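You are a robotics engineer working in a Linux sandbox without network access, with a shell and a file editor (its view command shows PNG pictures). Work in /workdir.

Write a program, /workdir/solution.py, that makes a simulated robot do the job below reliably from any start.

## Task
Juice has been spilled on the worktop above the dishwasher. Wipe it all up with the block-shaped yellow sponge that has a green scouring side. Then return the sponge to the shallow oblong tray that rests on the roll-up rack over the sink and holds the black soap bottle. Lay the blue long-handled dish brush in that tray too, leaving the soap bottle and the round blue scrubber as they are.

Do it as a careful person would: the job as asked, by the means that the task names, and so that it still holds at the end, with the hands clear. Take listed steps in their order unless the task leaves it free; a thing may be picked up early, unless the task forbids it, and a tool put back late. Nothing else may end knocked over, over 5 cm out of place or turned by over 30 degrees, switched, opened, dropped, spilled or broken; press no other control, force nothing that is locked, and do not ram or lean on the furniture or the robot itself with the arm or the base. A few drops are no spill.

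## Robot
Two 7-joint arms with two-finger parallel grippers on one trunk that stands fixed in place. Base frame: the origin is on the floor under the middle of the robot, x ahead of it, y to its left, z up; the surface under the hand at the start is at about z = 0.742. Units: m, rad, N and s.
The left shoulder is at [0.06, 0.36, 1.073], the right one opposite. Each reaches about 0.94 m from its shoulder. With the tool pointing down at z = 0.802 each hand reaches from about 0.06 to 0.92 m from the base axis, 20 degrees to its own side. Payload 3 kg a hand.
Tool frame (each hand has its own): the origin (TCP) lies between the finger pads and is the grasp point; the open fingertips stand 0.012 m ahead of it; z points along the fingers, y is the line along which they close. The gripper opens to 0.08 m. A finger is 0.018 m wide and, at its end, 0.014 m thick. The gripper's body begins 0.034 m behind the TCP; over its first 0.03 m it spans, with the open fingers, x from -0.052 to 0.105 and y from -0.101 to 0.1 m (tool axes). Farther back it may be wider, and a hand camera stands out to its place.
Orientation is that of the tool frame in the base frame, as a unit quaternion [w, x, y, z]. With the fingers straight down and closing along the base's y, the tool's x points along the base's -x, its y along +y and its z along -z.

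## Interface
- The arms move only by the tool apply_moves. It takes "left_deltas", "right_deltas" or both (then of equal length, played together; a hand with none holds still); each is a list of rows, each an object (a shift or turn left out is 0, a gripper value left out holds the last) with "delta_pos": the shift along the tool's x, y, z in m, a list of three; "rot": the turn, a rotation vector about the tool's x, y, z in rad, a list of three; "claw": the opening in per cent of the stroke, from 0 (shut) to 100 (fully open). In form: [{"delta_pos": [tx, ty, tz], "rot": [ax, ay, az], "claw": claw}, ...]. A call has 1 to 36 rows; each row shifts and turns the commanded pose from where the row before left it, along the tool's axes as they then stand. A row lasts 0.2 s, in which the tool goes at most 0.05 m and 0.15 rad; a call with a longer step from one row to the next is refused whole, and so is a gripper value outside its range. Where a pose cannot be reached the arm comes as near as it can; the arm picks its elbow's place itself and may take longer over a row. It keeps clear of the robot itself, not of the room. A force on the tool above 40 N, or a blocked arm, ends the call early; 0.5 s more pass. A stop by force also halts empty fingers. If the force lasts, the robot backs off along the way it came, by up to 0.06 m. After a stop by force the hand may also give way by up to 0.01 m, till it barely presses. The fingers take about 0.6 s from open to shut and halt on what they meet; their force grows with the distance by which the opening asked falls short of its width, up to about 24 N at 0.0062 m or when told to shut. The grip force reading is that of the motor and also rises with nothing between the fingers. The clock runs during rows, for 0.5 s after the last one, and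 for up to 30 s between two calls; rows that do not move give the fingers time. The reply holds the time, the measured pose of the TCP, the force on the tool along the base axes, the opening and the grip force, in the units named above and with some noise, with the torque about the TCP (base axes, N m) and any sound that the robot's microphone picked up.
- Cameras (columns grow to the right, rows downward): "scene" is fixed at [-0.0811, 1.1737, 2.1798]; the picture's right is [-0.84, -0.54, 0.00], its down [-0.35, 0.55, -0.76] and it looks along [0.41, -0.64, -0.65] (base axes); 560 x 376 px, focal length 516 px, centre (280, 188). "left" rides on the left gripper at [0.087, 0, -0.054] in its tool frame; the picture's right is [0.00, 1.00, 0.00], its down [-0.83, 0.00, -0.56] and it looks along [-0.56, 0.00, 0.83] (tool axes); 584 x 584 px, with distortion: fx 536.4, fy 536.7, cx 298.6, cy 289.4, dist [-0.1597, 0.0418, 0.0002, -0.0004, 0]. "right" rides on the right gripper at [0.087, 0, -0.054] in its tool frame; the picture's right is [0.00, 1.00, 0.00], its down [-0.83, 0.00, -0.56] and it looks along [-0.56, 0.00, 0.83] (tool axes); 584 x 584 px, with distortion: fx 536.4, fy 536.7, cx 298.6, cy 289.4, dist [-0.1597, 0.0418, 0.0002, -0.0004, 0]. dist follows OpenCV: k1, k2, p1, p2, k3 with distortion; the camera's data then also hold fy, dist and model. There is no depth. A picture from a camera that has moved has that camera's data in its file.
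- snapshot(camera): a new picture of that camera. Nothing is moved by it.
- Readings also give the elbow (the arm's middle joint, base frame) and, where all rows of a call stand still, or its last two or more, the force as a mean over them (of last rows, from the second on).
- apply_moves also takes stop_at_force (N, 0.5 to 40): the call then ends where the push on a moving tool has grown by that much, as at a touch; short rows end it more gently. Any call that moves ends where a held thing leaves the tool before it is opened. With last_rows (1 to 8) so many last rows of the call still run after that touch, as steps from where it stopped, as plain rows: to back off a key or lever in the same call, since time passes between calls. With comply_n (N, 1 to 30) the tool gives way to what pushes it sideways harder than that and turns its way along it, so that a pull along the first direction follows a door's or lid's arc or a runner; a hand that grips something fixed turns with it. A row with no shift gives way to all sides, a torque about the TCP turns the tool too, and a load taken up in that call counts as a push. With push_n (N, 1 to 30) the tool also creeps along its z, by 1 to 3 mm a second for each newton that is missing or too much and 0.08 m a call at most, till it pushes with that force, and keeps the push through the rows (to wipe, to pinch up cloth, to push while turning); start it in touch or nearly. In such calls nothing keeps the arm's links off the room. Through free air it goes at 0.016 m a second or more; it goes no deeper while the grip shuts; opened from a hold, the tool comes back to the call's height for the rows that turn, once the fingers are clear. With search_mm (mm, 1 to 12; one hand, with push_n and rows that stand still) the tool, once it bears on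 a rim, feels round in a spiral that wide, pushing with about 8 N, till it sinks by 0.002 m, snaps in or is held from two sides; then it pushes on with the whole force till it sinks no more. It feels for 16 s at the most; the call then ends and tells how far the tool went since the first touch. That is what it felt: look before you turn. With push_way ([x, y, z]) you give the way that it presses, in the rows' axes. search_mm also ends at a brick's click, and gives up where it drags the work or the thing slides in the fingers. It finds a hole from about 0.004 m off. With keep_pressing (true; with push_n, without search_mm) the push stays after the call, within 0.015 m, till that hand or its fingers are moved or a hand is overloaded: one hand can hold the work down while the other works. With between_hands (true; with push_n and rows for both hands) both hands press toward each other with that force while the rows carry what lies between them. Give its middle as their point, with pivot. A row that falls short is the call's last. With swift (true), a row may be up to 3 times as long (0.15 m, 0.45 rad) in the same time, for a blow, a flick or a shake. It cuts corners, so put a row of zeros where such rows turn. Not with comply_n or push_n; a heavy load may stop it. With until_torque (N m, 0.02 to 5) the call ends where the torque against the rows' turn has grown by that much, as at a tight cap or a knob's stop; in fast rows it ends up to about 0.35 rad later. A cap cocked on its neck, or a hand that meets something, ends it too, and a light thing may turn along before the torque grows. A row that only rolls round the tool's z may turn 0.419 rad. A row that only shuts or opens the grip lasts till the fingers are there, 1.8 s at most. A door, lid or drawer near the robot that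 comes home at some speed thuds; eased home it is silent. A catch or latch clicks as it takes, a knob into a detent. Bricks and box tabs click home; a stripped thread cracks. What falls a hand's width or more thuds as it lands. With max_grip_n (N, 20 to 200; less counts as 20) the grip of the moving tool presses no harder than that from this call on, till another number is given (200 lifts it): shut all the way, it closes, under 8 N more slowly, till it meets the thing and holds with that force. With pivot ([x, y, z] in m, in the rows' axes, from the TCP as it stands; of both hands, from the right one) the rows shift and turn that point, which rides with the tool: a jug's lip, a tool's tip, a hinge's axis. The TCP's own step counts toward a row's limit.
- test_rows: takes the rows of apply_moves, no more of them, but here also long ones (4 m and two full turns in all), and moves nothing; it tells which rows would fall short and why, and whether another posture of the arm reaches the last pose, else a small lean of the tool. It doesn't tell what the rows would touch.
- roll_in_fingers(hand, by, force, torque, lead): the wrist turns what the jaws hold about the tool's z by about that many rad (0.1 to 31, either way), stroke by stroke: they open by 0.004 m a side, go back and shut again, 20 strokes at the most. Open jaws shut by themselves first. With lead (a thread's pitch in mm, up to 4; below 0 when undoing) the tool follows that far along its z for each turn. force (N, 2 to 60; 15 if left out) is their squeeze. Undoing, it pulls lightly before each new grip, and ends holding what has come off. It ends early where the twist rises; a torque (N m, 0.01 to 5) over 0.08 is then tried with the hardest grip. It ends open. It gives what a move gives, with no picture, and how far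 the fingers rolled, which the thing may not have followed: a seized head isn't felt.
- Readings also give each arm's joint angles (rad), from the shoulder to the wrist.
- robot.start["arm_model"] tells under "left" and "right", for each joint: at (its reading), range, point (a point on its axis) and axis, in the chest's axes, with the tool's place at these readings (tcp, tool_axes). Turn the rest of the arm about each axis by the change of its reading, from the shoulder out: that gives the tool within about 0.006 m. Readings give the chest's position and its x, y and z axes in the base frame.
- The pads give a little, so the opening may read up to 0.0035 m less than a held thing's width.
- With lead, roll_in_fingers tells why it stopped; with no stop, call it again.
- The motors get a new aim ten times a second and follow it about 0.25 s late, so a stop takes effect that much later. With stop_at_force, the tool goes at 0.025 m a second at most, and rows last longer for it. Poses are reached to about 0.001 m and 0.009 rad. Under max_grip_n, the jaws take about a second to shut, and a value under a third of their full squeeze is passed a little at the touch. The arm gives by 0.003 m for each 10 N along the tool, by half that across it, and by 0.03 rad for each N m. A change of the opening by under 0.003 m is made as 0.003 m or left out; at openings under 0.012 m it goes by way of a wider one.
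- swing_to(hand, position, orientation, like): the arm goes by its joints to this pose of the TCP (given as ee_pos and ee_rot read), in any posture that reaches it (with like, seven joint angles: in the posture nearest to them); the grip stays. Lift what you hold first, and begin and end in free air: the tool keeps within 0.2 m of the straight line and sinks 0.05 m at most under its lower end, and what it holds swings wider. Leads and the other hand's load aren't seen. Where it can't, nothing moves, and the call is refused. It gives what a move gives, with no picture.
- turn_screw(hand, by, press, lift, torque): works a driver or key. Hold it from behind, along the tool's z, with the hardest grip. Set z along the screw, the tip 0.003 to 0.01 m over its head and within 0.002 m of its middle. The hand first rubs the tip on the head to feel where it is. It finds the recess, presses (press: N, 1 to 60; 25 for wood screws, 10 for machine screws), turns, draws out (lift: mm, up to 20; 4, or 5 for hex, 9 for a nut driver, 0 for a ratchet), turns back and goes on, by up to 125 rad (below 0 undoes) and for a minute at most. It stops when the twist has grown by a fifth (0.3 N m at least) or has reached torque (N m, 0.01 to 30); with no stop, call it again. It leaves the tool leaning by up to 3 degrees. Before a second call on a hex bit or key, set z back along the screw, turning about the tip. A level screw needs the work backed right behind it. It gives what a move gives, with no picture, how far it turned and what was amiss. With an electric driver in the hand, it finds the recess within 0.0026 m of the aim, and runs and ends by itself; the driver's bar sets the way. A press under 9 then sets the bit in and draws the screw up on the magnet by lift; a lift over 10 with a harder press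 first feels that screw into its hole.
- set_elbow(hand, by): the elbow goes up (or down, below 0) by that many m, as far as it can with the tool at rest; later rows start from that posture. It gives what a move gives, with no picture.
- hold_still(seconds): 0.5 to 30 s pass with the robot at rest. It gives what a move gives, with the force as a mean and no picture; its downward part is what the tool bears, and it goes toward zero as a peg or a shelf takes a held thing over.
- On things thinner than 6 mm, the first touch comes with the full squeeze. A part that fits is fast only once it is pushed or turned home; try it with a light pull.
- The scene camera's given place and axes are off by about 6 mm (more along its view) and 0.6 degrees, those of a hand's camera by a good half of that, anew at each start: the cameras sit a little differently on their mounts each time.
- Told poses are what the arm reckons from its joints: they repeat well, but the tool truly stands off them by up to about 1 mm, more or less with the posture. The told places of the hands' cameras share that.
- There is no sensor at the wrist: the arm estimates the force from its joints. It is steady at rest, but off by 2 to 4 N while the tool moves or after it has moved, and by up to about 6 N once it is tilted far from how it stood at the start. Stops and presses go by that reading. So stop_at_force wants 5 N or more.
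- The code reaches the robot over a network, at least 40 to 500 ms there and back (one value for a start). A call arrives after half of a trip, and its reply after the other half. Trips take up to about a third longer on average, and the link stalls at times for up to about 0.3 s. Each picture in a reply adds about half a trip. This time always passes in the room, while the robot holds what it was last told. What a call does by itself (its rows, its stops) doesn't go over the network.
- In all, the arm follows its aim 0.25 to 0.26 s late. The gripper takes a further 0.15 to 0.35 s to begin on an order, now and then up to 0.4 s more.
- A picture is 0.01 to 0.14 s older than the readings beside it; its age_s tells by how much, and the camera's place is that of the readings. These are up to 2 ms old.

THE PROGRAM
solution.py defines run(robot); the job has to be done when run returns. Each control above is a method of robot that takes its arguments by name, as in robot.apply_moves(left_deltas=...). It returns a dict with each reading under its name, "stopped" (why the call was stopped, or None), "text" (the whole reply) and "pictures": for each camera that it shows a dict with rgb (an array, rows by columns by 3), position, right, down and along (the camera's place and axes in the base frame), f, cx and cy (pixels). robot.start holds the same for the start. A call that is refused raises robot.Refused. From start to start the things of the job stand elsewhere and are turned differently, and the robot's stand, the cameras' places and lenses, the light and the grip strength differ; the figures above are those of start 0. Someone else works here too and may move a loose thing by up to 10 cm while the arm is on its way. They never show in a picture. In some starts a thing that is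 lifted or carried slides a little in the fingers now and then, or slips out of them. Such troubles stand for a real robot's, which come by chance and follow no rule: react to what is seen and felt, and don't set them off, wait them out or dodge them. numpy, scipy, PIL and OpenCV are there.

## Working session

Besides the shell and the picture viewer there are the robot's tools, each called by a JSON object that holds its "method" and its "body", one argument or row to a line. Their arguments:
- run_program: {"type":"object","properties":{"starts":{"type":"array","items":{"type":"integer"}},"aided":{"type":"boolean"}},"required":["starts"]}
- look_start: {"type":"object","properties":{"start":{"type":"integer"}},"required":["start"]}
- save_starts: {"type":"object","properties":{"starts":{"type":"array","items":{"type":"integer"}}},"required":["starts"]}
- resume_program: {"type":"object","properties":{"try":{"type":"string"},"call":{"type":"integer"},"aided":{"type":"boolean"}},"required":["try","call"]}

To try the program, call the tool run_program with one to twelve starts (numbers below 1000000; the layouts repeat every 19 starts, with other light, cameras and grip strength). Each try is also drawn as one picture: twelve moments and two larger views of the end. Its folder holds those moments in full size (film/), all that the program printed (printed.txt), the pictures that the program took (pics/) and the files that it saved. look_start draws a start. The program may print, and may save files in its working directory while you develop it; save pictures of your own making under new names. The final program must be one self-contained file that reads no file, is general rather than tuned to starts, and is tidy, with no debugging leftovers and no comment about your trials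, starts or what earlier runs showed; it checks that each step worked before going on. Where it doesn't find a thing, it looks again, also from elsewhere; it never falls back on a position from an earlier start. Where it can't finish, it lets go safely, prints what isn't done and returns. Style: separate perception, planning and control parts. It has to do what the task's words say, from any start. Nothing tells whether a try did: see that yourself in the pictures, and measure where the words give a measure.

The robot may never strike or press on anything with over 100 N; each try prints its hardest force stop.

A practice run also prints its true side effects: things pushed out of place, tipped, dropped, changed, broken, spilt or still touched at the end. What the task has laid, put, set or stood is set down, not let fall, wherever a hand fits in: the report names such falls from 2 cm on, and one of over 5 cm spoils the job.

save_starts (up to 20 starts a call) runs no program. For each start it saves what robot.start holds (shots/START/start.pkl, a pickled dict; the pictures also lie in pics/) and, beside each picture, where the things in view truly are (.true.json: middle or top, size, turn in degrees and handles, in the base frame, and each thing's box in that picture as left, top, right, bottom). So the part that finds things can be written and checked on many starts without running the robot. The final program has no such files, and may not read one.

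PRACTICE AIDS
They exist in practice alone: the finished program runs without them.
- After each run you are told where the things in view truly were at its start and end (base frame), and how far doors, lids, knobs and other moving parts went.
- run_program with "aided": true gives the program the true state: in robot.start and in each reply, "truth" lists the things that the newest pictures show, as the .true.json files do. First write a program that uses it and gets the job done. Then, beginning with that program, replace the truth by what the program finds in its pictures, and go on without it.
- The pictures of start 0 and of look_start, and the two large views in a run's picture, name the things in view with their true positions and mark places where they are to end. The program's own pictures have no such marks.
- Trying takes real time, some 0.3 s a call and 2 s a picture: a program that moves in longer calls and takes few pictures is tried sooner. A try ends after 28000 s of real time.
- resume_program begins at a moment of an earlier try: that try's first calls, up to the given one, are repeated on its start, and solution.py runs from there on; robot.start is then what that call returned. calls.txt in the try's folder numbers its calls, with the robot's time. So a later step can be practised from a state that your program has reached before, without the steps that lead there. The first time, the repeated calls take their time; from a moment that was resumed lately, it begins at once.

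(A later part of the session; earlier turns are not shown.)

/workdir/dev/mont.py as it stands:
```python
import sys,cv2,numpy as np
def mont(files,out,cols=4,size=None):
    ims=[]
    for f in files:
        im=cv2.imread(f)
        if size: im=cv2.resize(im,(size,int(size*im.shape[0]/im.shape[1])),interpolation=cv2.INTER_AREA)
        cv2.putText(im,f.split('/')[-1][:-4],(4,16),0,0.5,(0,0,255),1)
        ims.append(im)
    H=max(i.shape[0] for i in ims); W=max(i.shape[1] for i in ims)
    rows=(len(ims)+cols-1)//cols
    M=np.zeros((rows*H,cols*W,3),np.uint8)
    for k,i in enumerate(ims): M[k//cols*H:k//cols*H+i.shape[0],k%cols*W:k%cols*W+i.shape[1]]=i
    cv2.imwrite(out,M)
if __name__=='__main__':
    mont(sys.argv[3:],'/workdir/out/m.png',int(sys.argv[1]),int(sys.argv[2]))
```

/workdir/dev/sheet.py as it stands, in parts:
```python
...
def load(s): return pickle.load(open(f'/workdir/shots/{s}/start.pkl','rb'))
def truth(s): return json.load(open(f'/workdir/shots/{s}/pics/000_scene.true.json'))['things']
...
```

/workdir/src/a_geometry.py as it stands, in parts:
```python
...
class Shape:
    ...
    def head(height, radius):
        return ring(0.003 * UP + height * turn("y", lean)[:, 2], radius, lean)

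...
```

View /workdir/start0/pics/000_scene.png

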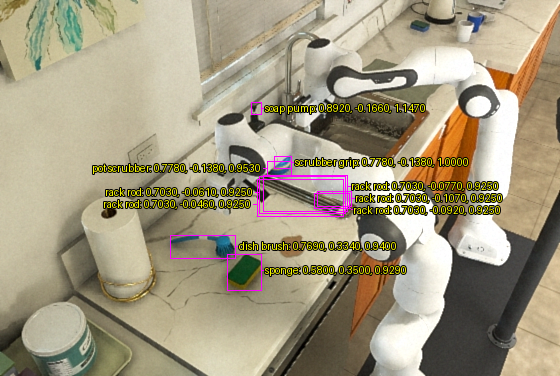

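```bash
cd /workdir && python3 - <<'E'
import sys; sys.path.insert(0,'dev')
from sheet import *
import numpy as np
d=load(0)
print(d.keys())
import pprint
pprint.pprint(d['arm_model'],width=200)
for s in range(19):
    d=load(s); t={x['name']:x for x in truth(s)}
    sp=np.array(t['sponge']['centre']); off=sp-[0.58,0.35,0.929]
    br=t['dish brush']; ya=np.radians(br['yaw'])+np.pi; head=np.array(br['centre'])-0.082*np.array([np.cos(ya),np.sin(ya),0])
    print(s,'off',off.round(3),'head',head.round(3),'handle dir',round(np.degrees((ya+np.pi)%(2*np.pi)-np.pi)),'L',d['left_ee_pos'],'R',d['right_ee_pos'])
print([ (x['name']) for x in truth(0)])
E
ls runs/006_start0 runs/006_start0/pics runs/005_start0/pics; cat dev/e4.py
```

```text
dict_keys(['stopped', 'text', 'time_s', 'left_ee_pos', 'left_ee_rot', 'left_force', 'left_torque', 'left_gripper_width', 'left_grip_force', 'left_joint angles', 'left_elbow', 'right_ee_pos', 'right_ee_rot', 'right_force', 'right_torque', 'right_gripper_width', 'right_grip_force', 'right_joint angles', 'right_elbow', 'chest position', 'chest axes', 'pictures', 'arm_model'])
{'left': {'at': [0.09233, -0.01082, -0.00873, 1.80607, -0.00017, 1.34652, 0.0836],
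          'axis': [[0.0, 0.0, -1.0], [0.0922, 0.9957, 0.0], [0.0108, -0.001, -0.9999], [0.0835, 0.9965, -0.0001], [-0.9715, 0.0814, 0.2226], [0.0836, 0.9965, 0.0001], [0.0001, -0.0002, 1.0]],
          'point': [[0.06, 0.36, 0.0], [0.06, 0.36, 0.0], [0.0566, 0.3603, 0.316], [0.1388, 0.3534, 0.3169], [0.5302, 0.3206, 0.3118], [0.5302, 0.3206, 0.3118], [0.6178, 0.3133, 0.2048]],
          'range': [[-2.86234, 2.86234], [-1.72788, 1.72788], [-2.86234, 2.86234], [0.10472, 3.03687], [-2.86234, 2.86234], [-0.57596, 3.12414], [-3.64774, 2.07694]],
          'slides': [False, False, False, False, False, False, False],
          'tcp': [0.6178, 0.3133, 0.1048],
          'tool_axes': [[-1.0, 0.0001, 0.0001], [0.0001, 1.0, 0.0002], [-0.0001, 0.0002, -1.0]]},
 'right': {'at': [0.32463, 0.1295, 0.08168, 1.55404, -0.00977, 1.45857, 0.40701],
           'axis': [[0.0, 0.0, 1.0], [-0.319, 0.9478, 0.0], [0.1224, 0.0412, 0.9916], [-0.3946, 0.9188, 0.0105], [0.9126, 0.3932, -0.1121], [-0.3956, 0.9184, 0.0007], [-0.0005, 0.0006, -1.0]],
           'point': [[0.06, -0.36, 0.0], [0.06, -0.36, 0.0], [0.0987, -0.347, 0.3134], [0.1738, -0.3146, 0.3027], [0.5331, -0.1608, 0.3417], [0.5331, -0.1608, 0.3417], [0.6138, -0.1259, 0.2347]],
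           'range': [[-2.86234, 2.86234], [-1.72788, 1.72788], [-2.86234, 2.86234], [0.10472, 3.03687], [-2.86234, 2.86234], [-0.57596, 3.12414], [-3.64774, 2.07694]],
           'slides': [False, False, False, False, False, False, False],
           'tcp': [0.6138, -0.1258, 0.1346],
           'tool_axes': [[-1.0, 0.0002, 0.0005], [0.0002, 1.0, 0.0006], [-0.0005, 0.0006, -1.0]]}}
0 off [0. 0. 0.] head [0.692 0.305 0.94 ] handle dir 21 L [0.6181, 0.3132, 1.1778] R [0.6139, -0.1258, 1.2078]
1 off [ 0.   -0.05  0.  ] head [0.778 0.241 0.94 ] handle dir 41 L [0.6032, 0.2546, 1.1527] R [0.6155, -0.2214, 1.1806]
2 off [-0.05  0.05  0.  ] head [0.641 0.381 0.94 ] handle dir 93 L [0.4844, 0.3414, 1.2601] R [0.5596, -0.1276, 1.1849]
3 off [ 0.   -0.05  0.  ] head [0.696 0.271 0.94 ] handle dir -72 L [0.6027, 0.2845, 1.2401] R [0.4954, -0.1971, 1.2228]
4 off [-0.05  0.05  0.  ] head [0.628 0.176 0.94 ] handle dir -50 L [0.4371, 0.2944, 1.2399] R [0.6115, -0.1492, 1.175]
5 off [-0.05  0.    0.  ] head [0.671 0.206 0.94 ] handle dir -59 L [0.5922, 0.3628, 1.2533] R [0.5039, -0.1232, 1.2586]
6 off [0.15 0.   0.  ] head [0.909 0.19  0.94 ] handle dir -7 L [0.4977, 0.1977, 1.1449] R [0.6016, -0.2116, 1.1197]
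7 off [ 0.   -0.05  0.  ] head [0.835 0.274 0.94 ] handle dir 168 L [0.5379, 0.2855, 1.123] R [0.5962, -0.2084, 1.1703]
8 off [0. 0. 0.] head [0.688 0.341 0.94 ] handle dir 30 L [0.5104, 0.3303, 1.1593] R [0.4952, -0.1663, 1.2244]
9 off [ 0.   -0.05  0.  ] head [0.728 0.191 0.94 ] handle dir 23 L [0.5463, 0.184, 1.1982] R [0.5359, -0.2667, 1.1864]
10 off [-0.1  0.   0. ] head [0.627 0.065 0.94 ] handle dir 57 L [0.5403, 0.2763, 1.1829] R [0.6257, -0.2563, 1.2131]
11 off [0.15 0.   0.  ] head [0.933 0.15  0.94 ] handle dir 137 L [0.5908, 0.2268, 1.1525] R [0.6077, -0.2681, 1.176]
12 off [ 0.   -0.05  0.  ] head [ 0.808 -0.037  0.94 ] handle dir 144 L [0.5015, 0.1585, 1.1817] R [0.4674, -0.2265, 1.1718]
13 off [-0.1  -0.05  0.  ] head [0.618 0.18  0.94 ] handle dir 40 L [0.5154, 0.2194, 1.2094] R [0.6621, -0.1888, 1.1895]
14 off [-0.05 -0.05  0.  ] head [0.616 0.107 0.94 ] handle dir -106 L [0.6346, 0.2647, 1.2487] R [0.5398, -0.2509, 1.2217]
15 off [0.15 0.   0.  ] head [0.9   0.234 0.94 ] handle dir -12 L [0.4944, 0.2517, 1.1641] R [0.5569, -0.2425, 1.1559]
16 off [ 0.   -0.05  0.  ] head [0.638 0.039 0.94 ] handle dir 42 L [0.6197, 0.2657, 1.2418] R [0.5407, -0.1864, 1.2277]
17 off [ 0.   -0.05  0.  ] head [0.761 0.017 0.94 ] handle dir -17 L [0.51, 0.2806, 1.1643] R [0.4874, -0.1726, 1.148]
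18 off [ 0.   -0.05  0.  ] head [0.71  0.221 0.94 ] handle dir 87 L [0.5783, 0.2819, 1.2596] R [0.5882, -0.1335, 1.1978]
['sponge', 'dish brush', 'scrubber grip', 'soap pump', 'rack rod', 'rack rod', 'rack rod', 'rack rod', 'rack rod', 'rack rod', 'rack rod', 'rack rod', 'rack rod', 'pot scrubber', 'rack rod', 'rack rod']
runs/005_start0/pics:
000_left.json
000_left.png
000_right.json
000_right.png
000_scene.json
000_scene.png
005_right.json
005_right.png
012_left.json
012_left.png
016_left.json
016_left.png
019_left.json
019_left.png
022_right.json
022_right.png
025_right.json
025_right.png
034_right.json
034_right.png
041_left.json
041_left.png
047_right.json
047_right.png

runs/006_start0:
calls.txt
down.pkl
dropped.pkl
film
film.png
held.pkl
held2.pkl
held3.pkl
hover.pkl
pics
pre.pkl
printed.txt
rel.pkl
solution.py

runs/006_start0/pics:
000_left.json
000_left.png
000_right.json
000_right.png
000_scene.json
000_scene.png
005_left.json
005_left.png
008_left.json
008_left.png
011_left.json
011_left.png
016_left.json
016_left.png
020_left.json
020_left.png
026_left.json
026_left.png
028_left.json
028_left.png
033_left.json
033_left.png
def run(robot):
    b=Bot(robot)
    a=np.radians(21.2); head=np.array([0.6924,0.3036,0.915]); neck=head+[0.045*np.cos(a),0.045*np.sin(a),0.052]
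    R=ori(a,0)
    rows=b.rows('left',[(neck+[0,0,0.1],R),(neck,R),([0.95,0.2,0.97],R),([0.6,0.1,0.97],ori(2.5,0))],step=1,turn=5)
    r=robot.test_rows(left_deltas=rows); print({k:v for k,v in r.items() if k not in('truth',)})
    r=robot.test_rows(left_deltas=rows[:2]); print(r['text'])
    b.go('right',[0.45,-0.3,1.15],ori(0,0))
    b.go('left',neck+[0,0,0.08],R); b.snap('left','hover')
    b.go('left',neck,R,step=0.02,claw=60); b.snap('left','pre')
    r=b.call('left',[{'claw':0}],'close')
    b.go('left',neck+[0,0,0.04],R,step=0.02)
    r=b.snap('left','held'); print(thing(r,'dish brush'))
    st=np.array([0.6,0.06,0.967])
    b.go('left',st+[0,0,0.04],ori(0,0))
    b.go('left',st+[0,0,0.008],ori(0,0),step=0.02)
    r=b.go('left',st+[0,0,-0.01],ori(0,0),step=0.002,stop_at_force=5)
    r=b.snap('left','down'); print(thing(r,'dish brush'))
    r=b.call('left',[{'claw':60}],'open')
    b.go('left',st+[0,0,0.08],ori(0,0))
    r=b.snap('left','rel'); print(thing(r,'dish brush'))
    # head grasp, leaning
    cap=st+[-0.041,0,-0.004]; R=ori(0,0.45)
    b.go('left',cap-0.06*R[:,2],R,claw=100); b.go('left',cap,R,step=0.02)
    r=b.call('left',[{'claw':0}],'close')
    b.go('left',cap+[0,0,0.04],R,step=0.02)
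    r=b.snap('left','held2'); print(thing(r,'dish brush'))
    b.go('left',cap+[0,0.1,0.04],R)
    r=b.snap('left','held3'); print(thing(r,'dish brush'))
    r=b.call('left',[{'claw':100}],'drop')
    robot.hold_still(seconds=2)
    b.go('left',cap+[0,0.1,0.14],ori(0,0))
    r=b.snap('left','dropped'); print(thing(r,'dish brush'))
```

```bash
cd /workdir && python3 dev/mont.py 4 400 runs/005_start0/pics/000_right.png runs/005_start0/pics/000_left.png runs/005_start0/pics/0[0-9][1-9]_*.png runs/006_start0/pics/005_left.png runs/006_start0/pics/008_left.png runs/006_start0/pics/011_left.png runs/006_start0/pics/016_left.png runs/006_start0/pics/026_left.png; cat dev/e3.py; cat runs/005_start0/calls.txt | head -60
```

```text
def run(robot):
    b=Bot(robot)
    sp=np.array(thing(robot.start,'sponge')['centre'])
    R=ori(np.radians(-88),0)
    b.go('right',[0.48,-0.13,1.15],ori(1.4,0.2))
    b.go('left',[sp[0],sp[1],1.02],R)
    b.go('left',[sp[0],sp[1],0.936],R,step=0.02)
    b.snap('right','r_before')
    for c in (80,70,60):
        r=b.call('left',[{'claw':c}],'close')
    r=b.call('left',[{},{},{}],'wait')
    b.go('left',[sp[0],sp[1],0.96],R,step=0.02)
    r=b.snap('left','held1'); print(thing(r,'sponge'))
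    b.go('left',[0.524,0.07,0.96],ori(0,0))
    r=b.go('left',[0.524,0.07,0.925],ori(0,0),step=0.004,stop_at_force=5)
    r=b.snap('left','down'); print(thing(r,'sponge'))
    r=b.call('left',[{},{},{}]+[{'delta_pos':[0,0.012,0]}]*17,'wipe',push_n=6)
    r=b.snap('left','w1'); print(thing(r,'sponge'))
    p,R=b.pose('left')
    b.go('left',p+[0,0,0.03],R); b.go('left',p+[0,0.1,0.03],R)
    b.snap('right','r1')
    robot.hold_still(seconds=15)
    b.snap('right','r2')
    b.go('left',p+[0,0,0.01],R);  b.go('left',p,R)
    for i in range(2):
        r=b.call('left',[{'delta_pos':[0,-0.012,0]}]*17+[{'delta_pos':[0,0.012,0]}]*17,'wipe',push_n=6)
    p,R=b.pose('left')
    b.go('left',p+[0,0,0.03],R); b.go('left',p+[0,0.1,0.03],R)
    b.snap('right','r3')
    b.go('left',[0.524,0.28,0.96],R)
    r=b.go('left',[0.524,0.28,0.925],ori(0,0),step=0.004,stop_at_force=5)
    r=b.call('left',[{'claw':100}],'open')
    robot.hold_still(seconds=5)
    r=b.snap('left','rel'); print(thing(r,'sponge'))
    r=b.call('left',[{'claw':0}],'close',max_grip_n=20)
    r=b.call('left',[{},{},{},{},{},{},{},{}],'wait')
    p,R=b.pose('left')
    b.go('left',p+[0,0,0.03],R); b.go('left',p+[0,0.12,0.03],R)
    b.snap('right','r4')
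1 3.0 s apply_moves
2 6.3 s apply_moves
3 7.9 s apply_moves
4 8.0 s snapshot
5 9.3 s apply_moves
6 10.6 s apply_moves
7 11.6 s apply_moves
8 12.8 s apply_moves
9 13.9 s apply_moves
10 14.0 s snapshot
11 17.5 s apply_moves
12 20.0 s apply_moves
13 20.1 s snapshot
14 24.8 s apply_moves
15 24.9 s snapshot
16 25.8 s apply_moves
17 27.1 s apply_moves
18 27.2 s snapshot
19 42.9 s hold_still
20 43.0 s snapshot
21 44.5 s apply_moves
22 45.3 s apply_moves
23 52.7 s apply_moves
24 60.2 s apply_moves
25 61.0 s apply_moves
26 62.4 s apply_moves
27 62.5 s snapshot
28 63.8 s apply_moves
29 66.3 s apply_moves
30 67.6 s apply_moves
31 73.2 s hold_still
32 73.3 s snapshot
33 76.2 s apply_moves
34 78.5 s apply_moves
35 79.3 s apply_moves
36 80.5 s apply_moves
37 80.7 s snapshot
```

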